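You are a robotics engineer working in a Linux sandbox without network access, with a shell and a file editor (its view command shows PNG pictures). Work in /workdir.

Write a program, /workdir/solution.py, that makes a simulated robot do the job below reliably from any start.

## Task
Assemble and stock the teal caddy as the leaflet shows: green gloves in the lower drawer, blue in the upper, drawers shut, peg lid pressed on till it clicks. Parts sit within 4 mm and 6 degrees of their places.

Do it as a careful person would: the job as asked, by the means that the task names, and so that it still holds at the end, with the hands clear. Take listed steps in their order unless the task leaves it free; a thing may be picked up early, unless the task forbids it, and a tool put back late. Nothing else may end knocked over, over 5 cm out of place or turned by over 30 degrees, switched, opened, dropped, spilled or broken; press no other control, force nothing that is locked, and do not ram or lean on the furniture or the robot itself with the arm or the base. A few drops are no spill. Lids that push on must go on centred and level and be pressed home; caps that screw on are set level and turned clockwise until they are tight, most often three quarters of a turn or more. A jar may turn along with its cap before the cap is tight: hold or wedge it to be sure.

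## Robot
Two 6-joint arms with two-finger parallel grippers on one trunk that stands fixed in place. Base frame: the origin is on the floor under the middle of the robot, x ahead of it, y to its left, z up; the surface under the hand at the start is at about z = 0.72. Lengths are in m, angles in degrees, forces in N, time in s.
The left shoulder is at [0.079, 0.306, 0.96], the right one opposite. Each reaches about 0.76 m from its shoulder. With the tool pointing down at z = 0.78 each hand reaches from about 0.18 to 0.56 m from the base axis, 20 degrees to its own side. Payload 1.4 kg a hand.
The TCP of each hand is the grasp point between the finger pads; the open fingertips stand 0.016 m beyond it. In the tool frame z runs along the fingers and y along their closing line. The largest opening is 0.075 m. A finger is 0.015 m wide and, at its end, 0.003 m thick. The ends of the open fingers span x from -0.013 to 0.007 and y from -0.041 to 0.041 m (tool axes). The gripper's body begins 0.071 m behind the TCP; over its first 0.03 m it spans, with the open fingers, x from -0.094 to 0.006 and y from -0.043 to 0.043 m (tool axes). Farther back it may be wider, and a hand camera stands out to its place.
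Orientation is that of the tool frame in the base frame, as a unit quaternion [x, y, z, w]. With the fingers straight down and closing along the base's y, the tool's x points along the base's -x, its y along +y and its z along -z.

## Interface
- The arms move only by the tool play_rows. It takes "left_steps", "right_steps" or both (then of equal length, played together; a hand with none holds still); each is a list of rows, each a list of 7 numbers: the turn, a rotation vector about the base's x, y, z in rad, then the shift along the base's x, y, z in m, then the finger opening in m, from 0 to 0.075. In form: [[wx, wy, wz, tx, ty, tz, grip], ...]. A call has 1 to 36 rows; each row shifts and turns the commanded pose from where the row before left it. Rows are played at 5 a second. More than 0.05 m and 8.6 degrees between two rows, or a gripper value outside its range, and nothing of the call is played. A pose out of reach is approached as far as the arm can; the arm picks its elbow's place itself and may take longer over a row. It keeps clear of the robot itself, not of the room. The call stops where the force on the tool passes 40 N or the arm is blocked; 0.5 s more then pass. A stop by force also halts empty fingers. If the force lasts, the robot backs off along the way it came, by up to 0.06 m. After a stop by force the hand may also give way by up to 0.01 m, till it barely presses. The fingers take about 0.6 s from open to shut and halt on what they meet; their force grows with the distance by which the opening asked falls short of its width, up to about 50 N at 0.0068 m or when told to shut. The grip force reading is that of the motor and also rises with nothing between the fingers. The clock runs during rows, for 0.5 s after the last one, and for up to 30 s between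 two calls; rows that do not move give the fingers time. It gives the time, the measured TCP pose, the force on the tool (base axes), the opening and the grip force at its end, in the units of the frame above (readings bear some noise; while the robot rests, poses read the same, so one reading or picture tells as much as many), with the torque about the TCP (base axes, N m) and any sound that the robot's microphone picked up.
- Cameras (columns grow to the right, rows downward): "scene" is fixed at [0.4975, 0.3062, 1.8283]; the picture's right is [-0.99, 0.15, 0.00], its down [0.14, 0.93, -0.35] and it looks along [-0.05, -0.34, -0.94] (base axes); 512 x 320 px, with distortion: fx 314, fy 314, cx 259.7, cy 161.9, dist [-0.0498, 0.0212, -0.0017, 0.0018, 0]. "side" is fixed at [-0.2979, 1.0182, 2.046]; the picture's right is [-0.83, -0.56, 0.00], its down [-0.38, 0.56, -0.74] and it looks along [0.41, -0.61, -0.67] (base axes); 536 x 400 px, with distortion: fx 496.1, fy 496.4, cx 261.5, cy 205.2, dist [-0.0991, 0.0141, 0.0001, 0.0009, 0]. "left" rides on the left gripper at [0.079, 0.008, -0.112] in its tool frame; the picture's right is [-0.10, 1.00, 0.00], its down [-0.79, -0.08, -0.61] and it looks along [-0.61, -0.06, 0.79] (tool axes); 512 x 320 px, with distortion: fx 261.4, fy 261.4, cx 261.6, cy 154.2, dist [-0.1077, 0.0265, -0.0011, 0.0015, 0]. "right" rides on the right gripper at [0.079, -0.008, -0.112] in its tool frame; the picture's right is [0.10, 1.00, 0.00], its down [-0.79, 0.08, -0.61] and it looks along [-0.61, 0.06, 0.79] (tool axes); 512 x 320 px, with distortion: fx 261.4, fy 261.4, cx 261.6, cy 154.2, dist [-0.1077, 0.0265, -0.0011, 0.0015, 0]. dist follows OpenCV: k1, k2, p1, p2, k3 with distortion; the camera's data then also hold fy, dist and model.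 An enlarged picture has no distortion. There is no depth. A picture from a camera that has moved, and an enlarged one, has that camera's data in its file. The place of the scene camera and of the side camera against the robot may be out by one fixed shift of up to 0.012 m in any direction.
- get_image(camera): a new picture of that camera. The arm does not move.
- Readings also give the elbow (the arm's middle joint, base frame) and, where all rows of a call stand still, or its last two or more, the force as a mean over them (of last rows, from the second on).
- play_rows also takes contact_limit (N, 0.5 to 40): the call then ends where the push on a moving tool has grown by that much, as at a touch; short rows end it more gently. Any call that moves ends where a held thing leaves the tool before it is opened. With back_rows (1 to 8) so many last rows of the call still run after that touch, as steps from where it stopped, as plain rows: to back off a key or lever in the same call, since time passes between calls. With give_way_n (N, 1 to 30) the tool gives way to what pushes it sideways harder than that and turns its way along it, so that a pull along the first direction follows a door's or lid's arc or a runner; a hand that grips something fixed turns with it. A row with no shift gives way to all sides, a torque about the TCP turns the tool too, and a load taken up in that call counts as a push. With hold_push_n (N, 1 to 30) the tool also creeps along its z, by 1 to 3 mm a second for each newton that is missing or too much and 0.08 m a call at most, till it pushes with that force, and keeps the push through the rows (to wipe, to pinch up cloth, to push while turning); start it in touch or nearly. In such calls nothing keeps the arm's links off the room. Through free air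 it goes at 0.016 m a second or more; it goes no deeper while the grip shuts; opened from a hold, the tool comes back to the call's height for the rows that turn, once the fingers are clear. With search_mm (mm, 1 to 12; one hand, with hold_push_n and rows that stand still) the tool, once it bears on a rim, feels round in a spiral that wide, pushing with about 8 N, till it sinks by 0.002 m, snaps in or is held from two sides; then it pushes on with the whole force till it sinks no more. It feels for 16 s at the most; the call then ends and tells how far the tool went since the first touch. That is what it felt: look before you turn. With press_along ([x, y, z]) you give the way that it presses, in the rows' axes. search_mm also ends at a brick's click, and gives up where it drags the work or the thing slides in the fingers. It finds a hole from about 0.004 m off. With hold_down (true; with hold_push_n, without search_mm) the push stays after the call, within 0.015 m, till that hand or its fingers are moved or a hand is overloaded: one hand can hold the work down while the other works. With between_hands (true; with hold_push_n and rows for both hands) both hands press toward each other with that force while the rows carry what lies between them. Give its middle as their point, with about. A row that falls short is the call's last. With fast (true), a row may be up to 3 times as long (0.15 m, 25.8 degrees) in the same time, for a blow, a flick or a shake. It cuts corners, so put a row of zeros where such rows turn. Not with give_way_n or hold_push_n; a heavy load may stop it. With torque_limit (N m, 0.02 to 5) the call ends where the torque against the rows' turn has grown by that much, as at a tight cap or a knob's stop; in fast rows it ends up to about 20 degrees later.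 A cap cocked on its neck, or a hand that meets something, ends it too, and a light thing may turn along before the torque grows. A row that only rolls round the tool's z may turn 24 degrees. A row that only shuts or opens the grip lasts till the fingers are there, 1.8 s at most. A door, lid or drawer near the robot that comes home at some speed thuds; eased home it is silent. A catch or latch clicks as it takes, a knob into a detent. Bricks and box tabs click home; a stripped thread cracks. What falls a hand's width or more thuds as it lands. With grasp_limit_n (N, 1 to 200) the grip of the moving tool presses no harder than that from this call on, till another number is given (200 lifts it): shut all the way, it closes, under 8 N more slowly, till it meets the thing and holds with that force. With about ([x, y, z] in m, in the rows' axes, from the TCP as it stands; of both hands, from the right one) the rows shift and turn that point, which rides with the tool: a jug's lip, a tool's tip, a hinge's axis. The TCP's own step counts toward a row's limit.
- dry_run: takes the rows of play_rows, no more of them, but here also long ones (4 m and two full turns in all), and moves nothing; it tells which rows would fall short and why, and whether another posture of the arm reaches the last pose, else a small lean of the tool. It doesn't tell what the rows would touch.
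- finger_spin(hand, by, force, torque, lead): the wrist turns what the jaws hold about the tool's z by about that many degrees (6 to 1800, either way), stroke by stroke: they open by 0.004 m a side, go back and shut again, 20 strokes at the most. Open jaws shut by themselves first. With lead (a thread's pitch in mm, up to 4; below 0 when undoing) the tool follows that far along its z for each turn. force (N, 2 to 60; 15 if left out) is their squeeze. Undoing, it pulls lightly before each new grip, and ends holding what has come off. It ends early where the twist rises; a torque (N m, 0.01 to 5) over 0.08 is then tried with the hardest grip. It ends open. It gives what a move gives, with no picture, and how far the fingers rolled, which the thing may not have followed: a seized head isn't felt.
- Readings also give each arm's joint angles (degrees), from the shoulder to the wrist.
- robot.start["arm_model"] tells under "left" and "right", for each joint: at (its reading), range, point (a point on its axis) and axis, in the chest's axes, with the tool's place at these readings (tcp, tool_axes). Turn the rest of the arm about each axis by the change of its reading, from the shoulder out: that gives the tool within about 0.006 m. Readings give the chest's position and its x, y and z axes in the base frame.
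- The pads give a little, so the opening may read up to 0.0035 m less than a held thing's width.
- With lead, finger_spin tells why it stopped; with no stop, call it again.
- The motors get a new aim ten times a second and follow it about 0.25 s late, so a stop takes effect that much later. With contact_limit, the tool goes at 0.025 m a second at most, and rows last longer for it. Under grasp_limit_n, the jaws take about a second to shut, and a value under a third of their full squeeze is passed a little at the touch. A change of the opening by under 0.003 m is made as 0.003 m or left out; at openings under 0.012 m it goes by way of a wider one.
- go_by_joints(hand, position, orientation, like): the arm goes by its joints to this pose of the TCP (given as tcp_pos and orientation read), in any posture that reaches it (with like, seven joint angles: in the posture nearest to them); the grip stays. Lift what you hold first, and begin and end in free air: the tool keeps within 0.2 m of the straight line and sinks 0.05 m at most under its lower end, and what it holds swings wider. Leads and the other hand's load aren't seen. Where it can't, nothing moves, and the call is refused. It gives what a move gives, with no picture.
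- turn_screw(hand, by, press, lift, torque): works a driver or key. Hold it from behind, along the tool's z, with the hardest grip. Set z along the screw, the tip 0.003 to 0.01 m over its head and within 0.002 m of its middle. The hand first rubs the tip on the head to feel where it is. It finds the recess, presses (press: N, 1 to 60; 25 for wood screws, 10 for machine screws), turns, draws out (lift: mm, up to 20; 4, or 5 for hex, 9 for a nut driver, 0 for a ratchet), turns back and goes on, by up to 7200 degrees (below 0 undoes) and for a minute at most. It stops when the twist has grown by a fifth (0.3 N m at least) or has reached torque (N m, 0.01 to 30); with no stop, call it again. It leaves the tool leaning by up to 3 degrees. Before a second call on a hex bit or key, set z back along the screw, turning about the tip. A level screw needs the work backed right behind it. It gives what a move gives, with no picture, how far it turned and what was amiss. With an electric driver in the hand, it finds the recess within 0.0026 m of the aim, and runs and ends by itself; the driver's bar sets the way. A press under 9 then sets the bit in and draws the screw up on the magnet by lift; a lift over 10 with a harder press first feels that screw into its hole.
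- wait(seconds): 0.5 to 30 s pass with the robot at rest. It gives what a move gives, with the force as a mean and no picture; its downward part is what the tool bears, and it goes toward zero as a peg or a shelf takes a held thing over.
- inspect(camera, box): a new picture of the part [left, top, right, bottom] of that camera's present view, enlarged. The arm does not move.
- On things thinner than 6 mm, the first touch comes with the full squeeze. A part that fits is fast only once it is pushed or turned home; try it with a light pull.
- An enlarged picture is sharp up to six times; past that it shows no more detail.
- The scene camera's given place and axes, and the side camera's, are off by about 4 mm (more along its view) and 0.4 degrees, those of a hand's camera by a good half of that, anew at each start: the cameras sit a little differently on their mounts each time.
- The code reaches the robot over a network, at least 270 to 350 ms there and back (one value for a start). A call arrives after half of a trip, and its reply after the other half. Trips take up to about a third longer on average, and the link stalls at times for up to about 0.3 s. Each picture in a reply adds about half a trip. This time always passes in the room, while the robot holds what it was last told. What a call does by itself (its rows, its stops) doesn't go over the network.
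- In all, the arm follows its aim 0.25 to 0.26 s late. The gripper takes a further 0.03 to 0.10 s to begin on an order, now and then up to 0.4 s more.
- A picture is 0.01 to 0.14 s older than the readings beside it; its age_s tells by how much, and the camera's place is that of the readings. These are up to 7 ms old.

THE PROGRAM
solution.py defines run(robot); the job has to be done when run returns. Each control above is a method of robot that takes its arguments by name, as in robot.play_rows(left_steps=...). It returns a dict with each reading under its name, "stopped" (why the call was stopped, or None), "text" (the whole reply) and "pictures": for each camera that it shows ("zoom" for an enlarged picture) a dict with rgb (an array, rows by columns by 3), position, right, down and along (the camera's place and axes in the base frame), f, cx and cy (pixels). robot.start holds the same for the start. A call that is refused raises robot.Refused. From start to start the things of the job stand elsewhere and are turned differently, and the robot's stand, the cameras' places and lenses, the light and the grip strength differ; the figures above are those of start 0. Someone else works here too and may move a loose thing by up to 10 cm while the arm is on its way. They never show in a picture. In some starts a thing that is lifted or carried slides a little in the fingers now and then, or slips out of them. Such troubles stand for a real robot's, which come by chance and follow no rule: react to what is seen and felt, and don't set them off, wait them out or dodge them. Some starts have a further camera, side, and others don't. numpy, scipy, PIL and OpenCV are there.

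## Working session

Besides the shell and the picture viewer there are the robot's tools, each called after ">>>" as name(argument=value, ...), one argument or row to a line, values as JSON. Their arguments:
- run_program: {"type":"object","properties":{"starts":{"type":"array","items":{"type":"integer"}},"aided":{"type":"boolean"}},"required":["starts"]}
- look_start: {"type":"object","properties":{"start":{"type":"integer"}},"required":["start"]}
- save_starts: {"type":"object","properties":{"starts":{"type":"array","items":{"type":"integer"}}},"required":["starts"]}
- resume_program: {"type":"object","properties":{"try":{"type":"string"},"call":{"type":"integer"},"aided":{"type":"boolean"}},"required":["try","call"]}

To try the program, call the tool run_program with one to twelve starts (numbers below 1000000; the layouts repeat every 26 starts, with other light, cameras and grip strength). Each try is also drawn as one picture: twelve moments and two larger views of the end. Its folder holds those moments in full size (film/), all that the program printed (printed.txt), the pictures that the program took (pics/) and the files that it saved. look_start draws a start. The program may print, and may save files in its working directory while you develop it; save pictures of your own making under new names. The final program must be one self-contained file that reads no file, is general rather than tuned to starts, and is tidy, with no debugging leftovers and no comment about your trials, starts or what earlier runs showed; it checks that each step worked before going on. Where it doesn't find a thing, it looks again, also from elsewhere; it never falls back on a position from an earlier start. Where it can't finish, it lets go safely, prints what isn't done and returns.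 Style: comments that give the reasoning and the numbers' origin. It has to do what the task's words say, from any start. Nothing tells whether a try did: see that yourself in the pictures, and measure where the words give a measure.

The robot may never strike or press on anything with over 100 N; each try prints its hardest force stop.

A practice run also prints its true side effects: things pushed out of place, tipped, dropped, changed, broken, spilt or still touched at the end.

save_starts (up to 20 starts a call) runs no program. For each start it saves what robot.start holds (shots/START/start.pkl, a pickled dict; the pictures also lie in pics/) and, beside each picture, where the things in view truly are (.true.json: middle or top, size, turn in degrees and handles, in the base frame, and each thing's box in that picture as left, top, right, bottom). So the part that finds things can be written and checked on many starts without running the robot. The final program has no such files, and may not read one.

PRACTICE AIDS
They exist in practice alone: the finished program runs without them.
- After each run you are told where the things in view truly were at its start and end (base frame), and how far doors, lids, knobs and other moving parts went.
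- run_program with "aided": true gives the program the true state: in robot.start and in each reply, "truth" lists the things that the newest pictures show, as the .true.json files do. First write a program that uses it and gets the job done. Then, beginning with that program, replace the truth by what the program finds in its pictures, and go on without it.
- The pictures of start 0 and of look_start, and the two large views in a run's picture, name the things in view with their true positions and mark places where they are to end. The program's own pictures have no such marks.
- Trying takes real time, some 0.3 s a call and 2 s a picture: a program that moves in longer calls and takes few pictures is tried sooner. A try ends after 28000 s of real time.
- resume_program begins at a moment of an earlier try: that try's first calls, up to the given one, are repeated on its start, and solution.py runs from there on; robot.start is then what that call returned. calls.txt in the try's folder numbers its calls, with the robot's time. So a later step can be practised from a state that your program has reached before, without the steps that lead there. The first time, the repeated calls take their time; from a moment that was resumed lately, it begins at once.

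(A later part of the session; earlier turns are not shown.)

```bash
cd /workdir && cat src/job.py
```

```text
# ---------------------------------------------------------------- the ways to fit a part

class Fitting:
    """Brings a held part to its seat. Offsets are poses of the part in the seat's frame."""

    def __init__(self, bench, arm, step, seat, last):
        self.bench, self.arm, self.part, self.step, self.seat, self.last = bench, arm, arm.held, step, seat, last

    @staticmethod
    def ways(step):
        """The ways to end the step, each as a cost, a turn of the seat, and the offsets that the hand has to reach."""
        turns = range(0, 360, 10) if len(YAWS[step.kind]) == 1 else (0, 180)
        return [(0.3 * (yaw != 0), turn(z=yaw), [shift(0, 0, 70), np.eye(4)]) for yaw in turns]

    def tool(self, offset):
        return self.bench.caddy.world() @ self.seat @ offset @ inv(self.part.local)

    def offset(self):
        return inv(self.bench.caddy.world() @ self.seat) @ self.part.world()

    def error(self, offset):
        """The part's shift (mm) and turn (degrees) from this offset."""
        return twist_between(offset, self.offset()) * np.repeat([1000, 180 / math.pi], 3)

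    def see(self):
        self.bench.look(self.arm, self.part, self.bench.caddy)
        note('  at', self.error(np.eye(4)), 'in hand', tw(inv(self.bench.grasp), self.part.local), true_of(self.part.kind))  #dev

    def go(self, *offsets, pace=3, free=False):
        self.bench.go(self.arm, *map(self.tool, offsets), pace=pace, free=free)

    def arrive(self, offset):
        self.bench.travel(self.arm, self.tool(offset))
        self.see()

    def steer(self, offset, within):
        """Goes to an offset in free air and looks, till the part is within these errors of it."""
        for _ in range(4):
            self.go(offset, pace=4, free=True)
            self.see()
            if (np.abs(self.error(offset)) < within).all():
                break

    def clear_height(self):
        """How far over its seat the part is above all that stands round it (mm)."""
        seat = self.bench.caddy.world() @ self.seat
        return 1000 * self.bench.relief().rise([seat], self.part.skin(), 7)[0]

    def run(self):
        top, last = self.clear_height(), 1000 * self.last[2, 3]
        self.arrive(shift(0, 0, max(top, last) + 18))
        self.steer(shift(0, 0, max(top, last + 5)), [1.5, 1.5, 5, 2, 2, 2])
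        if top > last + 25:
            self.go(shift(0, 0, last + 10), pace=5, free=True)
            self.see()
        self.go(shift(0, 0, last - 1.5))
        self.see()
        if self.error(self.last)[2] > 5:
            raise Trouble(f'{self.step.name} rests on something above its place')

    def leave(self):
        self.bench.let_go(self.arm, self.bench.caddy)
        self.bench.go(self.arm, shift(0, 0, 35) @ self.arm.tool.world(), pace=6)


class Gloves(Fitting):
    """The hand is wider than the tower, so it lets the bundle go as low as it gets."""

    @staticmethod
    def ways(step):
        return [(0.1 * (yaw != 0) + h / 30, turn(z=yaw), [shift(0, 0, 110 - 1000 * step.seat[2, 3]), shift(0, 0, h)])
                for yaw in (0, 180) for h in range(0, 60, 4)]


class Plate(Fitting):
    """A divider has 1 mm of play each way. Its far corner goes in first and finds the far wall by touch."""

    @staticmethod
    def ways(step):
        near, _, ribs = step.heights
        return [(0, np.eye(4), [shift(-8, 0, near + 20), shift(0, 0, ribs), np.eye(4)])]

    def at(self, along, across, height, pitch=0.0):
        half = 1000 * self.part.high[0]
        return shift(along - half, across, height) @ turn(y=pitch) @ shift(half, 0, 0)

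    def feet(self):
        """The two lower corners in the seat's frame (mm)."""
        return 1000 * apply(self.offset(), [(self.part.low[0], 0, 0), (self.part.high[0], 0, 0)])

    def sink(self, height, pitch):
        """Goes down to this height; where the plate stays on a wall or rib, rubs it round till it drops in."""
        self.go(self.at(1, 0, height, pitch), pace=2.5)
        for radius in 1.5, 2.5, 3.5, None:
            self.see()
            if self.feet()[:, 2].max() < max(height, 0) + 3:
                return np.abs(self.feet()[:, 1]).max() < 3
            if radius:
                note('  rub', radius)  #dev
                turns = np.arange(17) * math.pi / 4
                self.go(*[self.at(0.5 + 0.6 * radius * math.sin(a / 2), radius * math.sin(a), height, pitch) for a in turns], pace=5)
        return False

    def run(self):
        near, far, ribs = self.step.heights
        # The far corner has to be 4 mm under the far wall's top while the near one is 4 mm over the near wall's.
        pitch = max(1.5, math.degrees((near + 8 - far) / (2000 * self.part.high[0])))
        self.arrive(self.at(-9, 0, near + 20))
        for _ in range(3):
            self.steer(self.at(-5, 0, near + 4, pitch), [2.5, 1, 2.5, 1, 1, 0.8])
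            self.go(self.at(1.5, 0, near + 3, pitch), self.at(1.5, 0, near - 2, min(pitch, 3)), pace=2)
            if self.sink(ribs - 8, 0.5) and self.sink(-2.5, 0):
                return
            self.go(self.at(0, 0, near + 6), pace=4)
        raise Trouble(f'{self.step.name} does not go into its slots')


class Drawer(Fitting):
    """A drawer has 2 mm of play to each side, and the lower one 2.5 mm in height."""

    # The drawer is 147 mm long, so this far out its nose is 12 mm before the tower.
    OUT = -159

    @staticmethod
    def ways(step):
        return [(0, np.eye(4), [shift(Drawer.OUT, 0, 40), shift(Drawer.OUT, 0, 3), np.eye(4)])]

    def at(self, x, height, pitch=0.0):
        return shift(x + 73, 0, height) @ turn(y=pitch) @ shift(-73, 0, 0)

    def run(self):
        lift = self.step.heights[0]
        self.arrive(self.at(self.OUT - 4, lift + 22))
        for _ in range(4):
            self.steer(self.at(self.OUT, lift, 1.5), [5, 1.2, 3, 0.8, 0.8, 0.8])
            self.go(self.at(self.OUT + 22, lift, 1.5), pace=2.5)
            self.see()
            if self.error(np.eye(4))[0] > self.OUT + 17:
                break
        else:
            raise Trouble(f'{self.step.name} does not go into the tower')
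        for x in -100, -45, 1:
            self.go(self.at(x, 0.5), pace=5)
            self.see()

    def leave(self):
        self.bench.let_go(self.arm, self.bench.caddy)
        back = self.bench.caddy.world()[:3, :3] @ (-15, 0, 25)
        self.bench.go(self.arm, shift(*back) @ self.arm.tool.world(), pace=5)


class Lid(Fitting):
    def run(self):
        self.arrive(shift(0, 0, 28))
        self.steer(shift(0, 0, 10), [0.8, 0.8, 3, 0.8, 0.8, 0.6])
        self.go(shift(0, 0, -3), pace=2)
        self.see()
        checkpoint(self.bench, 'lid down')  #dev
        self.arm.play([[0] * 6 + [0]] * 20, hold_push_n=25, press_along=[0, 0, -1])
        note(self.arm.reply['text'])  #dev
        self.see()


# ---------------------------------------------------------------- the leaflet

class Step:
    def __init__(self, name, kind, seat, fitting=Fitting, heights=()):
        self.name, self.kind, self.seat, self.fitting, self.heights = name, kind, seat, fitting, heights


# Seats are in the caddy's frame. A divider's heights over its seat: the near wall, the far wall, the highest ribs.
STEPS = [
    Step('the long divider', 'long', shift(0, -51, 3) @ turn(z=90), Plate, (56.4, 101.5, 45.6)),
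    Step('the back divider', 'short', shift(37, -51, 3), Plate, (58, 58.6, 34)),
    Step('the front right divider', 'short', shift(-37, -77, 3), Plate, (36.3, 58, 28)),
    Step('the front left divider', 'short', shift(-37, -25, 3), Plate, (36.3, 58, 28)),
    Step('the lower drawer', 'drawer', shift(-1.3, 77.5, 3), Drawer, (1.2,)),
    Step('the green gloves', 'green', shift(-1.3, 77.5, 6), Gloves),
    Step('the upper drawer', 'drawer', shift(-1.3, 77.5, 52.7), Drawer, (4,)),
    Step('the blue gloves', 'blue', shift(-1.3, 77.5, 55.7), Gloves),
    Step('the peg lid', 'lid', shift(0, 77.5, 100), Lid),
    Step('the tape roll', 'tape', shift(0, 77.5, 107.6)),
    Step('the purple gauze roll', 'purple', shift(-37, -103, 3)),
    Step('the yellow tub', 'yellow', shift(-37, -51, 3)),
    Step('the brown bottle', 'brown', shift(-37, 1, 3)),
    Step('the red carton', 'red', shift(37, -90, 3)),
    Step('the pink bottle', 'pink', shift(37, -12, 3))]


class Job(Bench):
    def __init__(self, robot):
        super().__init__(robot)
        self.done = []

    def plan(self, step):
        """The best part, arm, grasp and way for a step."""
        ways, relief = step.fitting.ways(step), self.relief()
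        poses = [[self.caddy.world() @ step.seat @ S @ offset for offset in offsets] for _, S, offsets in ways]
        options = []
        for part in self.things:
            if part.kind == step.kind and part not in self.done:
                for arm in self.arms:
                    choice = Choice(arm, part, relief)
                    options.append((*choice.best(poses, [way[0] for way in ways], relief), arm, part))
        value, way, grasp, width, arm, part = max(options, key=lambda option: option[0])
        if way is None:
            raise Trouble(f'neither arm can bring {step.name} to its place')
        note('plan', step.name, arm.hand, value, 'turn', heading(ways[way][1]), 'last', ways[way][2][-1][:3, 3] * 1000, 'at', grasp[:3, 3] * 1000,  #dev
             'azimuth', math.degrees(math.atan2(grasp[1, 2], grasp[0, 2])), 'tilt', math.degrees(math.acos(-grasp[2, 2])))  #dev
        return arm, part, grasp, width, step.seat @ ways[way][1], ways[way][2]

    def carry_out(self, step):
        arm, part, grasp, width, seat, offsets = self.plan(step)
        self.grasp = grasp  #dev
        if step.kind in PLATES:
            self.use(arm, self.watcher)
            poses = [self.caddy.world() @ seat @ offset for offset in [shift(0, 0, 110)] + offsets[:2]]
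            self.watch(arm, part, poses[-1], [T @ grasp for T in [shift(0, 0, 60) @ part.world()] + poses])
        else:
            self.use(arm)
        self.pick(arm, part, grasp, width)
        fitting = step.fitting(self, arm, step, seat, offsets[-1])
        fitting.run()
        fitting.leave()
        self.belief.put(part, seat, self.caddy, spreads(2, 2))
        self.look(arm, part)
        note('done', step.name, fitting.error(np.eye(4)), out=True)  #dev
        self.done.append(part)
```

```bash
cd /workdir && cat src/bench.py
```

```text
# ---------------------------------------------------------------- finding things and handling them

class Trouble(Exception):
    """Something did not go as planned; another attempt may mend it."""


class Thing(Node):
    def __init__(self, kind):
        super().__init__(np.eye(4), None, SHAPES[kind], 0.003 if kind == 'tray' else 0.0005)
        self.kind = kind
        corners = np.vstack([s.corners for s in self.solids])
        self.low, self.high = corners.min(0), corners.max(0)

    def skin(self):
        return skin(self.solids, 0.004)


def mosaic(tiles):
    """One picture from enlarged parts of the same view."""
    f = tiles[0]['f']
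    spans = [(np.array([[0, 0], t['rgb'].shape[1::-1]]) - (t['cx'], t['cy'])) * f / t['f'] for t in tiles]
    low, high = np.min(spans, (0, 1)), np.max(spans, (0, 1))
    rgb = np.zeros(np.r_[(high - low)[::-1], 3].astype(int), np.uint8)
    for tile, span in zip(tiles, spans):
        M = np.c_[np.eye(2) * f / tile['f'], span[0] - low]
        cv2.warpAffine(np.asarray(tile['rgb'], np.uint8), M, rgb.shape[1::-1], rgb, cv2.INTER_LINEAR, cv2.BORDER_TRANSPARENT)
    return dict(rgb=rgb, f=f, cx=-low[0], cy=-low[1])


def grid(T, x, y):
    """Places 4 mm apart, up to x and y mm from the middle of T."""
    return apply(T, np.array(np.meshgrid(np.arange(-x, x, 4), np.arange(-y, y, 4), [0])).reshape(3, -1).T / 1000)


# What lies on the tray, coloured and large things first, with the turns (degrees) in which each looks different.
YAWS = dict(caddy=range(0, 360, 4), green=range(-90, 90, 9), blue=range(-90, 90, 9), red=range(-90, 90, 10),
            tape=[0], pink=[0], yellow=[0], purple=[0], brown=[0],
            drawer=range(0, 360, 6), lid=range(-90, 90, 6), long=range(-88, 90, 4), short=range(-90, 90, 9))
COUNTS, PLATES = dict(drawer=2, short=3), ('long', 'short')
# A thing that stands on the tray is level and at its height, wherever else it may be.
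STANDING = spreads([30, 30, 0.2], [0.1, 0.1, 20])


class Bench:
    """The tray with what stands on it, and the two arms that work there."""

    def __init__(self, robot):
        self.robot, self.belief = robot, Belief()
        self.overhead = self.belief.add(Node(camera_pose(robot.start['pictures']['scene'])), spreads(8, 0.4))
        self.arms = [Arm(robot, self.belief, hand) for hand in ('left', 'right')]
        self.tray = self.new('tray')
        self.things, self.missing = [], [self.new(kind) for kind in YAWS for _ in range(COUNTS.get(kind, 1))]
        self.caddy = self.missing[0]
        self.watcher = None

    def new(self, kind):
        return self.belief.add(Thing(kind), STANDING)

    def scene(self):
        return [self.tray] + self.things + [arm.tool for arm in self.arms]

    def standing(self):
        return [t for t in self.things if all(t is not arm.held for arm in self.arms)]

    def relief(self, *without):
        return Relief([self.tray] + [t for t in self.standing() if t not in without], self.tray)

    # ---- looking from above

    def sightings(self, picture, thing, places, stances):
        """Where a thing might stand: its pose, and the pixels of its edges with their hits. The belief stays as it is."""
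        saved, found = self.belief.save(), []
        for T in candidates(picture, thing, [self.tray] if thing is not self.tray else [], places, stances):
            self.belief.put(thing, T, None, STANDING)
            self.belief.fit([picture], [thing], self.scene(), (6, 4))
            for o in self.belief.outlines([picture], [thing], self.scene()):
                o.measure(3)
                found.append((thing.kind, thing.world(), tuple(o.uv[o.clear].astype(int).T[::-1]), o.hits()))
            self.belief.restore(saved)
        return found

    def adopt(self, picture, thing, T):
        self.belief.put(thing, T, None, STANDING)
        self.belief.fit([picture], [thing], self.scene(), (4, 3))
        picture.claim(Outline(picture, thing, self.scene(), 2))

    def vacant(self, places):
        """Those of the places on which nothing stands."""
        for t in self.standing():
            X = apply(inv(t.world()), places)
            places = places[~((X > t.low - 0.008) & (X < t.high + 0.008))[:, :2].all(1)]
        return places

    def find_tray(self):
        self.use()
        for _ in range(3):
            self.view = Picture(self.robot.get_image(camera='scene')['pictures']['scene'], self.overhead)
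            found = self.sightings(self.view, self.tray, grid(pose(None, (0.55, 0, TRAY_Z)), 200, 300),
                                   [turn(z=yaw) for yaw in range(-30, 31, 2)])
            score, T = max([(SEEN, None)] + [(support(hits), T) for _, T, _, hits in found], key=lambda pair: pair[0])
            if T is not None:
                return self.adopt(self.view, self.tray, T)
        raise Trouble('the parts tray is not seen')

    def overview(self):
        """The tray from the scene camera, in tiles enlarged three times: about a pixel a millimetre."""
        self.use()
        uv = self.view.project(apply(self.tray.world(), list(itertools.product((-0.2, 0.2), (-0.4, 0.4), (0, 0.1)))))
        low, high, size = np.maximum(uv.min(0), 0), np.minimum(uv.max(0), self.view.size), self.view.size // 3
        corners = [np.linspace(min(a, b - s), b - s, math.ceil((b - a) / (0.93 * s))) for a, b, s in zip(low, high, size)]
        boxes = [np.r_[corner, corner + size].astype(int).tolist() for corner in itertools.product(*corners)]
        return Picture(mosaic([self.robot.inspect(camera='scene', box=b)['pictures']['zoom'] for b in boxes]), self.overhead)

    def survey(self):
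        """Checks that everything is where it is believed to be, and searches the tray for what is not."""
        picture = self.overview()
        for thing in [self.tray] + self.standing():
            picture.claim(Outline(picture, thing, self.scene(), 2))
        # White things look alike, so the surest sighting of any kind is taken first, and doubtful ones last.
        for least in 0.65, 0.55, 0.45:
            places = self.vacant(grid(self.tray.world(), 185, 385))
            found = [s for thing in {t.kind: t for t in self.missing}.values()
                     for s in self.sightings(picture, thing, places, [turn(z=yaw) for yaw in YAWS[thing.kind]])]
            while found:
                score, k = max((support(hits * picture.unclaimed[pixels]), k) for k, (_, _, pixels, hits) in enumerate(found))
                kind, T = found.pop(k)[:2]
                thing = next((t for t in self.missing if t.kind == kind), None)
                if score > least and thing and len(self.vacant(T[None, :3, 3])):
                    self.adopt(picture, thing, T)
                    note('found', kind, score, thing.world()[:2, 3] * 1000, heading(T))  #dev
                    self.missing.remove(thing)
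                    self.things.append(thing)
                    if kind + '_holder' in SHAPES:
                        holder = self.new(kind + '_holder')
                        self.belief.put(holder, np.eye(4), thing, spreads([1, 0.3, 0.1], 0.3))
                        self.belief.rehang(holder, None)
                        self.things.append(holder)
        show(self, picture, 'survey')  #dev

    # ---- looking with a hand's camera

    def look(self, arm, *wanted):
        """Fits the fingers, then what stands, then what is held. Raises Trouble if a wanted thing doesn't show."""
        pictures, scene, held = [arm.picture()], self.scene(), arm.held
        hits = self.belief.register(pictures, [arm.tool], scene)
        if held and self.watcher:
            pictures.append(self.watcher.picture(apply(held.world(), list(itertools.product(
                *zip(held.low - (0.03, 0.03, 0.05), held.high + (0.03, 0.03, 0.015)))))))
        for thing in wanted:
            if thing.parent is None:
                self.belief.loosen(thing, spreads([1.5, 1.5, 0.1], [0.05, 0.05, 1]))
        hits.update(self.belief.register(pictures, self.standing(), scene))
        if held and (self.watcher or held.kind not in PLATES):
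            # The pads fix a held thing across their faces; along them it may have slid or swung.
            self.belief.loosen(held, spreads([3, 0.1, 3], [0.1, 5, 0.1]), inv(held.local))
            hits.update(self.belief.register(pictures, [held], scene))
        show(self, pictures, arm.hand, hits)  #dev
        for thing in wanted:
            if support(hits.get(thing, [])) < SEEN:
                raise Trouble(f'the {thing.kind} is not where it was')

    def watch(self, worker, plate, T, tools):
        """A hand's camera sees a held plate edge on, so the other hand is set to look at its face, near pose T."""
        arm = self.arms[worker is self.arms[0]]
        scene = [Node(T, None, plate.solids), Node(tools[-1], None, hand_shape(0.004) + worker.back), self.caddy]
        points = apply(T, plate.skin()[::40])
        bones = np.vstack([worker.bones(tool) for tool in tools])

        def merit(view):
            eye = apply(view, arm.mount[:3, 3])
            rays = (points - eye) / np.linalg.norm(points - eye, axis=1)[:, None]
            gap = np.linalg.norm(arm.bones(view)[:, None] - bones, axis=2).min()
            # Hands and links are up to 0.11 m thick; a view from 30 degrees off the plate's plane is good enough.
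            return min(np.mean(cast(eye, rays, scene)[3] == 0), (gap - 0.12) / 0.05, 2 * abs(rays.mean(0) @ T[:3, 1]))

        # At a tilt of 68 degrees less its elevation the camera has the plate in view below the fingers.
        views = np.array([pose(None, points.mean(0)) @ turn(z=azimuth) @ turn(y=elevation) @ shift(-distance, 0, 0) @ turn(y=-elevation)
                          @ aim(0, 68 - elevation) @ pose(None, -arm.mount[:3, 3]) for azimuth in range(-90, 91, 10)
                          for elevation in (36, 44, 52) for distance in (340, 400, 460)])
        views = views[arm.ease(views) > 0.3]
        merits = [merit(view) for view in views]
        if self.watcher is not arm or merit(arm.tool.world()) < max(merits) - 0.15:
            self.use(arm)
            self.travel(arm, views[np.argmax(merits)])
            self.look(arm)
        self.watcher = arm
        note('watch', merit(arm.tool.world()), max(merits), arm.tool.world()[:3, 3] * 1000)  #dev

    def calibrate(self, arm):
        """A few looks at the tray from well above it teach the belief the arm's errors."""
        side = 1 if arm.hand == 'left' else -1
        for x, y, z, azimuth, tilt in (-110, 180, 230, 0, 5), (-90, 130, 200, -35, 20), (-60, 200, 190, 20, 30), (-110, 90, 190, 0, 12):
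            spot = apply(self.tray.world(), (x / 1000, side * y / 1000, z / 1000))
            self.travel(arm, pose(None, spot) @ aim(side * azimuth, tilt))
            self.look(arm)
        arm.calibrated = True

    # ---- moving

    def use(self, *arms):
        """Arms that aren't needed wait beside the trunk, out of the way and out of the scene camera's view."""
        for arm in self.arms:
            if arm not in arms and not arm.parked:
                side = 1 if arm.hand == 'left' else -1
                self.travel(arm, pose(None, (0.2, side * 0.45, 0.96)) @ aim(side * 45, 10))
                arm.parked, self.watcher = True, None
        for arm in arms:
            if arm and not arm.calibrated:
                self.calibrate(arm)

    def body(self, arm):
        """Points all over the hand and what it holds, in the tool's frame."""
        points = arm.skin(max(arm.grip, arm.opening))
        return np.vstack([points, apply(arm.held.local, arm.held.skin())]) if arm.held else points

    def travel(self, arm, goal):
        """Up, across by the joints, which keeps every pose on the way in reach, and down."""
        start = arm.tool.world()
        a, b = arm.chain.inverse([start, goal])[0]
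        steps = 2 + int(np.abs(b - a).max() / 0.03)
        poses = [start] + [arm.chain.forward(a + (b - a) * k / steps) for k in range(1, steps)] + [goal]
        rises = np.zeros(len(poses))
        if self.things:
            rises = np.maximum(self.relief().rise(poses, self.body(arm), 14) + 0.008, 0)
            rises = np.max([rises, np.r_[rises[1:], 0], np.r_[0, rises[:-1]]], 0)
            rises = np.minimum(np.maximum.accumulate(rises), np.maximum.accumulate(rises[::-1])[::-1])
        poses = [shift(0, 0, 1000 * rise) @ T for rise, T in zip(rises, poses)]
        # Each corner is named twice, so that the lagging arm doesn't cut it.
        up, down = line(start, poses[0], 14), line(poses[-1], goal, 12)
        self.go(arm, *up, *poses[:-1:3], poses[-1], poses[-1], *down, pace=34)

    def go(self, arm, *goals, **options):
        if max(apart(arm.tool.world(), T)[0] for T in goals) > 0.3 or len(goals) > 1:
            stopped = arm.move(*goals, **options)
            if stopped:
                raise Trouble(f'the {arm.hand} arm was stopped: {stopped}')

    def pick(self, arm, part, grasp, width):
        """Comes down on a part in steps, looking at each, and shuts the fingers on it."""
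        self.use(arm, self.watcher)
        arm.grip = approach_opening(width)
        self.travel(arm, shift(0, 0, 45) @ part.world() @ grasp)
        self.look(arm, part)
        self.go(arm, shift(0, 0, 20) @ part.world() @ grasp, pace=7)
        self.look(arm, part)
        self.go(arm, part.world() @ grasp, pace=5)
        arm.settle(part.world() @ grasp, 1.8)
        arm.set_grip(0, grasp_limit_n=SQUEEZE.get(part.kind, 200))
        # The pads give, so the opening reads up to 3.5 mm less than the part is wide.
        if not -0.0045 < arm.opening - width < 0.003:
            raise Trouble(f'the fingers shut to {1000 * arm.opening:.1f} mm on the {part.kind}')
        slack = twist_between(part.world() @ grasp, arm.tool.world()) * (1, 0, 1, 0, 1, 0)
        self.belief.put(part, inv(nudged(grasp, slack)), arm.tool, spreads([2, 0.3, 2], [0.5, 2, 0.5]), grasp)
        arm.held, arm.width = part, width

    def let_go(self, arm, parent):
        part, arm.held = arm.held, None
        self.belief.rehang(part, parent)
        self.belief.loosen(part, spreads(1.5, 1.5))
        # Openings under 12 mm are only reached by way of a wider one.
        arm.set_grip(max(arm.width + 0.007, 0.013))


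# Things that may give in a grip are held with this many newtons; all others with the full squeeze.
SQUEEZE = dict(green=20, blue=20, red=20, purple=20, yellow=25, tape=25, pink=30, brown=30)
```

```bash
cd /workdir && cat src/arm.py src/plan.py
```

```text
# ---------------------------------------------------------------- an arm

class Joints(Node):
    """The arm from its foot to its tool. Its errors: each joint's zero, and how far each yields under its load."""

    def __init__(self, chain, foot):
        super().__init__(np.eye(4), foot)
        self.chain, self.home, self.error = chain, foot.local.copy(), np.zeros(12)
        self.read(chain.at)

    def load(self, q):
        """Gravity's torque on the joints (N m) for rough link masses; only its pattern over postures matters."""
        T, P, A = self.chain.links(q)
        places = np.array([P[1], (P[1] + P[2]) / 2, (P[2] + P[3]) / 2, P[3], P[5], apply(T, [-0.04, 0, -0.11])])
        weights = np.outer([0, 1.3, 1.0, 0.45, 0.35, 0.7], [0, 0, -9.81])
        return np.array([np.cross(places[i:] - P[i], weights[i:]).sum(0) @ A[i] for i in range(6)])

    def read(self, q):
        self.q, self.torque = q, self.load(q)
        self.restore(self.error)

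    def state(self):
        return self.error

    def restore(self, state):
        self.error = state
        T, self.points, self.axes = self.chain.links(self.q + self.offsets(self.torque))
        self.local = inv(self.home) @ T

    def offsets(self, torque):
        return self.error[:6] + self.error[6:] * torque

    def nudge(self, change):
        self.restore(self.error + change)

    def slopes(self):
        J = adjoint(self.parent.world() @ inv(self.home)) @ np.c_[np.cross(self.points, self.axes), self.axes].T
        return np.c_[J, J * self.torque]


def between(A, B, share):
    return pose(rot(share * rotvec(B[:3, :3] @ A[:3, :3].T)) @ A[:3, :3], A[:3, 3] + share * (B[:3, 3] - A[:3, 3]))


def line(A, B, pace):
    """Poses from A (left out) to B, at most pace mm apart; a degree counts as 4 mm, about the hand's length."""
    mm, degrees = apart(A, B)
    n = max(1, math.ceil(max(mm, 4 * degrees) / pace))
    return [between(A, B, (k + 1) / n) for k in range(n)]


class Arm:
    """Moves one hand to true poses, through what is believed about its errors."""

    # Half the dead zone that friction gives each joint, from the lag between command and reading.
    PLAY = np.radians([0.12, 0.22, 0.22, 0.2, 0.2, 0.12])
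    # What the joints' errors leave unexplained; it changes with the posture.
    DRIFT = spreads(1.0, 0.2)
    OPEN = 0.075

    def __init__(self, robot, belief, hand):
        self.robot, self.belief, self.hand = robot, belief, hand
        start = robot.start
        self.chain = Chain(start['arm_model'][hand], pose(np.array(start['chest axes']).T, start['chest position']))
        self.mount = inv(self.chain.tool) @ camera_pose(start['pictures'][hand])
        self.foot = belief.add(Node(pose(None, self.chain.point[0])), spreads(5, 0.4))
        self.joints = belief.add(Joints(self.chain, self.foot), np.radians([2.5] * 6 + [0.01, 0.1, 0.3, 0.5, 0.5, 0.01]))
        self.tool = belief.add(Node(np.eye(4), self.joints, hand_shape(self.OPEN), 0.0007), self.DRIFT)
        self.camera = belief.add(Node(self.mount, self.tool), spreads(2.5, 0.25))
        self.view = Picture(start['pictures'][hand], self.camera)
        self.back = wrist_shape(1000 * self.mount[1, 3])
        self.command, self.aim = self.chain.tool, self.chain.at
        self.way, self.bias = np.zeros(6), np.zeros(6)
        self.opening = self.grip = start[hand + '_opening']
        self.held = self.width = self.reply = None
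        self.calibrated = self.parked = False
        self.skins = {}

    def skin(self, opening):
        """Points all over the hand at this opening."""
        key = round(opening, 3)
        if key not in self.skins:
            self.skins[key] = np.vstack([skin(hand_shape(key)[1:] + self.back[1:], 0.005),
                                         skin(hand_shape(key)[:1] + self.back[:1], 0.012)])
        return self.skins[key]

    def bones(self, T):
        """Points along the arm and the hand's camera with the tool at T."""
        P = self.chain.links(self.chain.inverse(T)[0][0])[1]
        joints = np.vstack([P[[1, 2, 3, 5]], apply(T, [(-0.04, 0, -0.09), (0, 0, -0.02), self.mount[:3, 3]])])
        return np.vstack([np.linspace(a, b, 6) for a, b in zip(joints, joints[1:])])

    def note(self, T):
        """Takes in a reading of the tool's pose."""
        q = self.chain.inverse(T)[0][0]
        moved = np.linalg.norm(q - self.joints.q)
        self.joints.read(q)
        if moved > 0.003:
            kept, slot = math.exp(-moved / 0.6), self.tool.slot
            self.tool.local = between(np.eye(4), self.tool.local, kept)
            self.belief.P[slot] *= kept
            self.belief.P[:, slot] *= kept
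            self.belief.loosen(self.tool, np.hypot(self.DRIFT * math.sqrt(1 - kept ** 2), spreads(0.25, 0.04)))

    def picture(self, points=None):
        """The camera's whole view, or the part round these points enlarged."""
        if points is None:
            data = self.robot.get_image(camera=self.hand)['pictures'][self.hand]
        else:
            data = self.robot.inspect(camera=self.hand, box=self.view.box_round(points))['pictures']['zoom']
        self.note(camera_pose(data) @ inv(self.mount))
        return Picture(data, self.camera)

    def solve(self, poses, exact=True):
        """The joint readings at which the tool truly has these poses, and the elbow's bend there."""
        q, bend = self.chain.inverse(self.joints.home @ inv(self.foot.local) @ np.array(poses) @ inv(self.tool.local))
        torques = np.array([self.joints.load(each) for each in q]) if exact else self.joints.torque
        return q - self.joints.offsets(torques), bend

    def ease(self, poses):
        """0 where a pose is barely reached, 1 where elbow and joint ranges leave plenty of room."""
        q, bend = self.solve(poses, False)
        margin = np.minimum(q - self.chain.range[:, 0], self.chain.range[:, 1] - q).min(1)
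        return np.minimum(np.minimum((np.degrees(bend) - 14) / 28, (np.degrees(margin) - 2) / 12), 1)

    def follow(self, angles, free=True, **options):
        """Plays rows that lead the joints through these readings. Only in free air is the lag learnt."""
        rows = []
        for q in angles:
            self.way = np.clip(self.way + 2 * (q - self.aim) / self.PLAY, -1, 1)
            self.aim = q
            goal = self.chain.forward(q + self.bias + self.PLAY * self.way)
            for T in line(self.command, goal, 34):
                rows.append([*rotvec(T[:3, :3] @ self.command[:3, :3].T), *(T[:3, 3] - self.command[:3, 3]), self.grip])
                self.command = T
        for first in range(0, len(rows), 36):
            if self.play(rows[first:first + 36], **options):
                return self.reply['stopped']
        if free:
            self.bias += 0.8 * (self.aim - self.joints.q)
            self.aim = self.joints.q
        return None

    def play(self, rows, **options):
        self.reply = self.robot.play_rows(**{self.hand + '_steps': np.array(rows, float).tolist()}, **options)
        reading = pose(Rotation.from_quat(self.reply[self.hand + '_orientation']).as_matrix(), self.reply[self.hand + '_tcp_pos'])
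        self.note(reading)
        self.opening = self.reply[self.hand + '_opening']
        self.tool.solids = hand_shape(self.opening)
        tell(self)  #dev
        if self.reply['stopped'] or 'hold_push_n' in options:
            self.command, self.aim = self.chain.forward(self.joints.q + self.bias), self.joints.q
            self.way = np.zeros(6)
        return self.reply['stopped']

    def move(self, *goals, pace=10, **options):
        """Straight from goal to goal, pace mm a row."""
        poses, self.parked = [self.tool.world()], False
        for goal in goals:
            poses += line(poses[-1], goal, pace)
        return self.follow(self.solve(poses[1:])[0], **options)

    def settle(self, goal, within, pace=3):
        """Moves till the tool is within so many mm of the goal, as far as friction lets it."""
        for _ in range(4):
            mm, degrees = apart(self.tool.world(), goal)
            if max(mm, 2 * degrees) < within:
                break
            self.move(goal, pace=pace)

    def set_grip(self, opening, **options):
        self.grip = float(np.clip(opening, 0, self.OPEN))
        self.play([[0] * 6 + [self.grip]] * 2, **options)


# ---------------------------------------------------------------- room for the hand, and choice of grasp

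class Relief:
    """The height of everything on the tray in 1 mm cells, also grown by several gaps.

    A pose that clears it can be reached and left straight from above.
    """

    GAPS = (0, 2, 4, 7, 14)

    def __init__(self, things, tray):
        self.origin, self.shape = tray.world()[:2, 3] - (0.45, 0.65), (900, 1300)
        self.height = np.full(self.shape, TRAY_Z, np.float32)
        for T, solids in [(tray.world(), SHAPES['beyond'])] + [(t.world(), t.solids) for t in things]:
            for s in solids:
                self.add(T, s)
        self.grown = {}

    def add(self, T, solid):
        V = apply(T, solid.corners)
        cells = np.clip(np.round((V[:, :2] - self.origin) * 1000), 0, np.array(self.shape) - 1).astype(np.int32)
        low = cells.min(0)
        mask = np.zeros(cells.max(0) - low + 1, np.uint8)
        cv2.fillConvexPoly(mask, cv2.convexHull(np.ascontiguousarray((cells - low)[:, ::-1])), 1)
        ij = np.argwhere(mask) + low
        N = solid.normals @ T[:3, :3].T
        offsets, up = solid.offsets + N @ T[:3, 3], N[:, 2] > 0.3
        z = ((offsets[up] - (ij / 1000 + self.origin) @ N[up, :2].T) / N[up, 2]).min(1, initial=V[:, 2].max())
        self.height[tuple(ij.T)] = np.maximum(self.height[tuple(ij.T)], z)

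    def rise(self, poses, points, gap):
        """How far each pose of these points has to rise to keep this gap (mm); below 0 where it has more."""
        if gap not in self.grown:
            disc = cv2.getStructuringElement(cv2.MORPH_ELLIPSE, (2 * gap + 1,) * 2)
            self.grown[gap] = cv2.dilate(self.height, disc) + np.float32(gap / 1000)
        poses, points, rises = np.array(poses, np.float32), points.astype(np.float32), [np.zeros(0)]
        for first in range(0, len(poses), 100):
            T = poses[first:first + 100]
            X = T[:, :3, :3] @ points.T + T[:, :3, 3:]
            i, j = (np.clip(((X[:, k] - np.float32(self.origin[k])) * 1000 + 0.5).astype(np.int32), 0, self.shape[k] - 1)
                    for k in (0, 1))
            rises.append((self.grown[gap][i, j] - X[:, 2]).max(1))
        return np.concatenate(rises)

    def room(self, poses, points):
        """A mark for the gap that each pose keeps: below 0 where it collides, 1 from 7 mm on."""
        marks, left = np.full(len(poses), -1.0), np.arange(len(poses))
        for gap, mark in zip(self.GAPS, (0.1, 0.55, 0.9, 1.0)):
            left = left[self.rise(poses[left], points, gap) < 0]
            marks[left] = mark
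        return marks


def pinches(width, azimuths, tilts, places, cost=lambda *place: 0.0):
    """Grasps of an upright part: the tool's pose in the part's frame, the width (m) and a cost.

    The places are the TCP's (forward, up) in mm. A steep tool sees more, so lean costs a little.
    """
    return [(turn(z=azimuth) @ shift(x, 0, z) @ aim(0, tilt), width / 1000, tilt / 400 + cost(x, z))
            for azimuth in azimuths for tilt in tilts for x, z in places]


ALL_ROUND, EITHER_END, TILTS = range(0, 360, 10), (0, 180), range(10, 61, 5)
GRASPS = dict(
    long=pinches(4, [0], TILTS, [(x, 55) for x in range(-60, 1, 10)], lambda x, z: abs(x) / 500),
    short=pinches(4, [0], TILTS, [(x, 42) for x in range(-25, 6, 10)], lambda x, z: abs(x + 5) / 300),
    drawer=pinches(9.4, [0], range(25, 51, 5), itertools.product((-90, -92, -94), (26, 30)), lambda x, z: (z - x) / 100),
    green=pinches(55, EITHER_END, TILTS, itertools.product((-45, -35, -25), (18, 22)), lambda x, z: (z - x) / 500),
    lid=pinches(22, ALL_ROUND, TILTS, [(0, 33)]),
    tape=pinches(49, ALL_ROUND, TILTS, [(0, 19)]),
    red=pinches(56, EITHER_END, TILTS, [(-3, 68), (-3, 74)], lambda x, z: z / 200),
    pink=pinches(22, ALL_ROUND, TILTS, [(0, 106)]),
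    brown=pinches(18, ALL_ROUND, TILTS, [(0, 74)]),
    yellow=pinches(39, ALL_ROUND, TILTS, [(0, 74)]),
    purple=pinches(35, ALL_ROUND, TILTS, [(0, 68)]),
    caddy=[(shift(0, 26.5, 0) @ G, width, cost) for G, width, cost in
           pinches(3, [0], TILTS, [(x, 96) for x in range(-60, 1, 15)], lambda x, z: abs(x) / 300)])
GRASPS['blue'] = GRASPS['green']


def approach_opening(width):
    """9 mm to spare on either side, as far as the hand opens."""
    return min(width + 0.018, Arm.OPEN)


def worth(*marks):
    """The worst mark decides; the others break ties."""
    return np.min(marks, 0) + 0.1 * np.sum(marks, 0)


class Choice:
    """The grasps by which one arm can pick a part up where it is now."""

    def __init__(self, arm, part, relief):
        self.arm, self.part = arm, part
        G, widths, costs = (np.array(column) for column in zip(*GRASPS[part.kind]))
        picks = part.world() @ G
        marks = np.minimum(arm.ease(picks), arm.ease(shift(0, 0, 60) @ picks))
        rooms = np.full(len(G), -1.0)
        for width in set(widths):
            i = np.flatnonzero((marks > 0) & (widths == width))
            rooms[i] = relief.room(picks[i], arm.skin(approach_opening(width)))
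        good = rooms > 0
        self.grasps, self.widths, self.costs = G[good], widths[good], costs[good] - costs.min()
        self.eases, self.rooms = marks[good], rooms[good]

    def placings(self, ways):
        """For each way (poses that the part goes through) and each grasp: the tool's poses, and the ease of the worst."""
        tools = np.array(ways)[:, None] @ self.grasps[None, :, None]
        return tools, self.arm.ease(tools).reshape(tools.shape[:3]).min(2)

    def best(self, ways, costs, relief):
        """The best pair of way and grasp, as (worth, way's index, grasp, width)."""
        best = (-9.0, None, None, None)
        if not len(self.grasps):
            return best
        tools, eases = self.placings(ways)
        costs = np.add.outer(costs, self.costs)
        hoped = worth(*np.broadcast_arrays(eases, self.eases, self.rooms, 1.0)) - costs
        for k in np.argsort(-hoped, None)[:3000]:
            i, j = np.unravel_index(k, hoped.shape)
            if hoped[i, j] <= best[0]:
                break
            room = relief.room(tools[i, j, -1:], self.arm.skin(self.widths[j] + 0.005))[0]
            value = worth(eases[i, j], self.eases[j], self.rooms[j], room) - costs[i, j]
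            if min(room, eases[i, j]) > 0 and value > best[0]:
                best = (value, i, self.grasps[j], self.widths[j])
        return best
```

```bash
cd /workdir && cat src/shapes.py src/kin.py
```

```text
# ---------------------------------------------------------------- shapes

# The parts tray's floor: the table top at 0.72 and 4 mm of tray.
TRAY_Z = 0.724
# Colours as they show from above in neutral light, in which the tray is GREY.
GREY, TABLE, WHITE, TEAL = (112, 114, 118), (62, 62, 66), (205, 205, 205), (42, 135, 135)
BLACK, DARK = (48, 48, 48), (70, 72, 75)


class Solid:
    """A convex piece of a thing: its bounding planes and its edges, in the thing's frame."""

    def __init__(self, corners, faces, colour, sharp):
        self.corners = V = np.asarray(corners, float)
        self.faces, self.colour, self.sharp = faces, np.asarray(colour, float), sharp
        middle = V.mean(0)
        self.ball = np.r_[middle, np.linalg.norm(V - middle, axis=1).max()]
        normals, sides = [], {}
        for k, face in enumerate(faces):
            P = V[face] - V[face].mean(0)
            n = np.cross(P, np.roll(P, -1, 0)).sum(0)
            normals.append(n / np.linalg.norm(n) * np.sign(n @ (V[face[0]] - middle)))
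            for a, b in zip(face, face[1:] + face[:1]):
                sides.setdefault((min(a, b), max(a, b)), []).append(k)
        self.normals = np.array(normals)
        self.offsets = np.array([n @ V[face].mean(0) for n, face in zip(self.normals, faces)])
        self.edges = np.array(list(sides))
        self.edge_faces = np.array(list(sides.values()))
        a, b = self.normals[self.edge_faces.T]
        # Facets of a round wall meet at under 30 degrees: those edges show only as outline.
        self.crease = (a * b).sum(1) < 0.86


def loft(foot, top, colour, sharp=True):
    """The solid between two rings of corners. One that isn't sharp hides things but has no edges to fit."""
    n = len(foot)
    faces = [list(range(n)), list(range(n, 2 * n))] + [[i, (i + 1) % n, n + (i + 1) % n, n + i] for i in range(n)]
    return Solid(np.vstack([foot, top]) / 1000.0, faces, colour, sharp)


def box(x, y, z, colour, sharp=True):
    ring = [(x[0], y[0]), (x[1], y[0]), (x[1], y[1]), (x[0], y[1])]
    return loft([p + (z[0],) for p in ring], [p + (z[1],) for p in ring], colour, sharp)


def lathe(*steps):
    """A round thing from (height, radius, colour of the stretch above)."""
    a = np.arange(24) * math.pi / 12
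    # 1.005: a 24-sided ring is on average that much narrower than the circle through its corners.
    ring = lambda z, r: np.c_[1.005 * r * np.cos(a), 1.005 * r * np.sin(a), np.full(24, z)]
    return [loft(ring(*low[:2]), ring(*high[:2]), low[2]) for low, high in zip(steps, steps[1:]) if high[0] > low[0]]


def rim(x, y, z, thick, colour):
    inner = (y[0] + thick, y[1] - thick)
    return [box(x, (y[0], inner[0]), z, colour), box(x, (inner[1], y[1]), z, colour),
            box((x[0], x[0] + thick), inner, z, colour), box((x[1] - thick, x[1]), inner, z, colour)]


def caddy_shape():
    """The caddy about the middle of its foot: its front is toward -x, the drawer tower toward +y."""
    side = [(-75, 3), (75, 3), (75, 61.6), (10.5, 61.6), (-75, 39.3)]
    solids = [loft([(x, -130, z) for x, z in side], [(x, -127, z) for x, z in side], TEAL)]
    blocks = [((-75, 75), (-130, 130), (0, 3)),
              ((-75, 75), (127, 130), (3, 104.5)), ((-75, 75), (25, 28), (3, 104.5)), ((72, 75), (28, 127), (3, 104.5)),
              ((72, 75), (-127, 25), (3, 61.6)), ((-75, -72), (-127, 25), (3, 39.3)),
              ((-75, 72), (28, 35.4), (49.5, 52.7)), ((-75, 72), (119.6, 127), (49.5, 52.7))]
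    for a, b in (-5.3, -2.5), (2.5, 5.3):
        blocks += [((a, b), (-127, -123.4), (3, 48.6)), ((a, b), (21.4, 25), (3, 48.6))]
        for y in -25, -77:
            blocks += [((-29.8, -8.3), (y + a, y + b), (3, 11.5)), ((-72, -68.4), (y + a, y + b), (3, 31))]
        blocks += [((8.3, 29.8), (a - 51, b - 51), (3, 11.5)), ((68.4, 72), (a - 51, b - 51), (3, 37))]
    return solids + [box(*block, TEAL) for block in blocks]


def divider_shape(length, height):
    return [box((-length / 2, length / 2), (-2, 2), (0, height), WHITE)]


def holder_shape(length):
    return [box((-length / 2, length / 2), y, (0, 13.4), DARK) for y in ((-6.4, -2.5), (2.5, 6.4))]


def drawer_shape():
    """A drawer about the middle of its box's foot, the handle toward -x."""
    x, y = (-73.3, 73.3), (-47.5, 47.5)
    return [box(x, y, (0, 3), WHITE), box((-93.3, x[0]), (-4.7, 4.7), (12, 34), WHITE)] + rim(x, y, (3, 42.6), 2.8, WHITE)


def lid_shape():
    x, y = (-75, 75), (-52.5, 52.5)
    return ([box((-71.5, 71.5), (-49, 49), (0, 5), WHITE), box(x, y, (5, 7.6), WHITE)] + rim(x, y, (7.6, 17.2), 2.8, WHITE)
            + lathe((7.6, 11, WHITE), (41, 11, WHITE), (45, 8, WHITE)))


def glove_shape(glove, band):
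    return [box(x, (-27.5, 27.5), (0, 20), colour) for x, colour in (((-55, -23), glove), ((-23, 23), band), ((23, 55), glove))]


def tray_shape():
    x, y = (-190, 190), (-390, 390)
    return [box(x, y, (-4, 0), GREY)] + rim(x, y, (0, 14), 3, GREY)


def tape_shape():
    """A ring of 24 wedges round a white core."""
    def wedges(inner, outer, colour):
        for a in np.arange(24) * math.pi / 12:
            ring = [(r * math.cos(b), r * math.sin(b)) for r, b in
                    ((inner, a), (outer, a), (outer, a + math.pi / 12), (inner, a + math.pi / 12))]
            yield loft([p + (0,) for p in ring], [p + (25,) for p in ring], colour)
    return [*wedges(14.5, 24.5, (205, 160, 110)), *wedges(12.7, 14.5, WHITE)]


PINK, BROWN, YELLOW, PURPLE, CREAM = (200, 115, 155), (115, 60, 25), (215, 190, 35), (95, 50, 160), (190, 185, 165)
SHAPES = dict(
    # What stands behind the tray, the leaflet among it, begins 25 mm from its rim and is kept clear of as a wall.
    beyond=[box((215, 300), (-600, 600), (0, 400), TABLE)],
    tray=tray_shape(), caddy=caddy_shape(), drawer=drawer_shape(), lid=lid_shape(), tape=tape_shape(),
    long=divider_shape(151, 58), short=divider_shape(69, 46),
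    long_holder=holder_shape(79), short_holder=holder_shape(40),
    green=glove_shape((155, 205, 165), (35, 125, 55)), blue=glove_shape((135, 170, 215), (20, 55, 160)),
    red=[box((-18, 18), (-28, 28), (0, 80), (190, 32, 30))],
    pink=lathe((0, 19, PINK), (80, 19, PINK), (92, 11, WHITE), (112, 11, WHITE)),
    brown=lathe((0, 14.5, CREAM), (45, 14.5, BROWN), (54, 14.5, BROWN), (63, 9, BLACK), (78, 9, BLACK)),
    yellow=lathe((0, 18.7, YELLOW), (66, 18.7, YELLOW), (66, 19.5, YELLOW), (80, 19.5, YELLOW)),
    purple=lathe((0, 17.5, PURPLE), (66, 17.5, WHITE), (74.9, 17.5, PURPLE), (75, 16, PURPLE)))


def hand_shape(opening):
    """The fingers at this opening (m) and the gripper's body, in the tool's frame."""
    # Each ring: z, its span in x, and how far its inner and outer face lie outside the opening.
    rings = [(13.5, -5.6, 4.9, 0.1, 3.3), (-1, -18.7, 4.3, 0, 5.2), (-26, -40.9, 5.7, 1.5, 12.2),
             (-54, -85, 5.3, 5, 24.6), (-64.5, -85, 5.3, 5, 24.6)]
    solids = [box((-92, 6), (-48, 48), (-88, -67), BLACK, False)]
    for side in -1, 1:
        y = lambda outside: side * (500 * opening + outside)
        corners = [[(a, y(i), z), (b, y(i), z), (b, y(o), z), (a, y(o), z)] for z, a, b, i, o in rings]
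        solids += [loft(low, high, BLACK) for low, high in zip(corners, corners[1:])]
    return solids


def wrist_shape(camera_y):
    """What lies behind the gripper's body: the motors, and the camera on its stalk."""
    return [box((-80, -8), (-36, 36), (-250, -88), BLACK), box((-8, 70), (-10, 10), (-140, -110), BLACK),
            box((64, 99), (camera_y - 14, camera_y + 14), (-135, -99), BLACK)]


def skin(solids, step):
    """Points about this far apart all over the solids."""
    points = []
    for s in solids:
        for face in s.faces:
            a = s.corners[face[0]]
            for b, c in zip(s.corners[face[1:]], s.corners[face[2:]]):
                n = int(max(np.linalg.norm(b - a), np.linalg.norm(c - a), np.linalg.norm(c - b)) / step) + 1
                i, j = np.tril_indices(n + 1)
                points.append(a + np.outer(i, b - a) / n + np.outer(j, c - b) / n)
    points = np.vstack(points)
    return points[np.unique(np.round(points / (0.6 * step)), axis=0, return_index=True)[1]]
"""Assembles and stocks the teal caddy, in the order of its leaflet.

The arms are soft and their readings are degrees off, while the parts fit with half a millimetre to spare.
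So everything rests on pictures: each thing has a solid model whose edges are fitted to them, and one
Gaussian belief holds the places of the things together with the errors of the arms and the cameras.
Shapes are given in mm and all else in m; the shapes were measured in enlarged pictures.
"""
import itertools
import math

import cv2
import numpy as np
from scipy.spatial.transform import Rotation


# ---------------------------------------------------------------- rigid motions and the arm's geometry

def rot(v):
    return cv2.Rodrigues(np.asarray(v, float).reshape(3, 1))[0]


def rotvec(R):
    return Rotation.from_matrix(R).as_rotvec()


def pose(R=None, p=(0, 0, 0)):
    T = np.eye(4)
    if R is not None:
        T[:3, :3] = R
    T[:3, 3] = p
    return T


def shift(x, y, z):
    """A pure shift, given in mm."""
    return pose(None, (x / 1000, y / 1000, z / 1000))


def turn(x=0.0, y=0.0, z=0.0):
    """A pure turn, given as a rotation vector in degrees."""
    return pose(rot(np.radians([x, y, z])))


def inv(T):
    return pose(T[:3, :3].T, -T[:3, :3].T @ T[:3, 3])


def apply(T, X):
    return np.asarray(X, float) @ T[:3, :3].T + T[:3, 3]


def nudged(T, twist):
    return T @ pose(rot(twist[3:]), twist[:3])


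def twist_between(A, B):
    """The shift and turn, in A's axes, that take A to B."""
    D = inv(A) @ B
    return np.r_[D[:3, 3], rotvec(D[:3, :3])]


def apart(A, B):
    """How far two poses are from each other, in mm and degrees."""
    twist = twist_between(A, B)
    return 1000 * np.linalg.norm(twist[:3]), math.degrees(np.linalg.norm(twist[3:]))


def adjoint(T):
    """Takes a twist in T's own axes to one about the base's origin."""
    A = np.zeros((6, 6))
    A[:3, :3] = A[3:, 3:] = T[:3, :3]
    A[:3, 3:] = np.cross(T[:3, 3], T[:3, :3].T).T
    return A


def heading(T):
    return math.degrees(math.atan2(T[1, 0], T[0, 0]))


def aim(azimuth, tilt, roll=0.0):
    """The tool leaning by tilt from straight down, its fingers pointing toward azimuth and its camera behind."""
    return turn(z=azimuth) @ turn(y=180 - tilt) @ turn(z=roll)


def angle_about(axis, a, b):
    """The signed angles from a to b, seen along the axis."""
    dot = lambda u, v: (u * v).sum(-1)
    return np.arctan2(dot(axis, np.cross(a, b)), dot(a, b) - dot(a, axis) * dot(b, axis))


def spun(axis, angle, v):
    """The vectors v turned about the axis by these angles."""
    c, s = np.cos(angle)[:, None], np.sin(angle)[:, None]
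    return v * c + np.cross(axis, v) * s + axis * (axis * v).sum(-1, keepdims=True) * (1 - c)


class Chain:
    """An arm as its model tells it: a swivel, three joints in one plane and a wrist whose two axes meet."""

    USED = [0, 1, 3, 4, 5, 6]

    def __init__(self, model, chest):
        take = lambda key: np.array(model[key], float)[self.USED]
        self.at, self.range = np.radians(take('at')), np.radians(take('range'))
        self.point = apply(chest, take('point'))
        axis = take('axis') @ chest[:3, :3].T
        self.axis = axis / np.linalg.norm(axis, axis=1)[:, None]
        self.tool = chest @ pose(Rotation.from_matrix(np.array(model['tool_axes']).T).as_matrix(), model['tcp'])

    def forward(self, q):
        return self.links(q)[0]

    def links(self, q):
        """The tool's pose, and a point on each joint's axis with its direction."""
        T = np.eye(4)
        points, axes = np.empty((6, 3)), np.empty((6, 3))
        for i in range(6):
            points[i], axes[i] = apply(T, self.point[i]), T[:3, :3] @ self.axis[i]
            R = rot(self.axis[i] * (q[i] - self.at[i]))
            T = T @ pose(R, self.point[i] - R @ self.point[i])
        return T @ self.tool, points, axes

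    def inverse(self, goals):
        """Joint angles for tool poses, elbow up, and the elbow's bend from straight (below 0: out of reach)."""
        P, A, n = self.point, self.axis, self.axis[1]
        G = np.reshape(goals, (-1, 4, 4)) @ inv(self.tool)
        R = G[:, :3, :3]
        rest = P[5] + A[5] * (A[5] @ (P[4] - P[5]))
        wrist = R @ rest + G[:, :3, 3] - P[0]
        swivel = angle_about(A[0], np.cross(n, [0, 0, 1.0]), wrist)
        wrist, along, across = (spun(A[0], -swivel, v) for v in (wrist, R @ A[5], R @ A[4]))
        hinge = np.cross(n, along) * np.sign(A[4] @ np.cross(n, A[5]))
        hinge /= np.maximum(np.linalg.norm(hinge, axis=1), 1e-9)[:, None]
        pitch = angle_about(n, A[4], hinge)
        span = P[0] + wrist - spun(n, pitch, rest - P[3]) - P[1]
        upper, fore = P[2] - P[1], P[3] - P[2]
        cosine = ((span ** 2).sum(1) - upper @ upper - fore @ fore) / (2 * math.sqrt((upper @ upper) * (fore @ fore)))
        bend = np.arccos(np.clip(cosine, -1, 1))
        elbow = bend - angle_about(n, upper, fore)
        shoulder = angle_about(n, upper + spun(n, elbow, fore), span)
        q = self.at + np.c_[swivel, shoulder, elbow, pitch - shoulder - elbow,
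                            angle_about(hinge, spun(n, pitch, A[5]), along), angle_about(along, hinge, across)]
        middle = self.range.mean(1)
        return (q - middle + math.pi) % (2 * math.pi) - math.pi + middle, bend - np.maximum(cosine - 1, 0)
```

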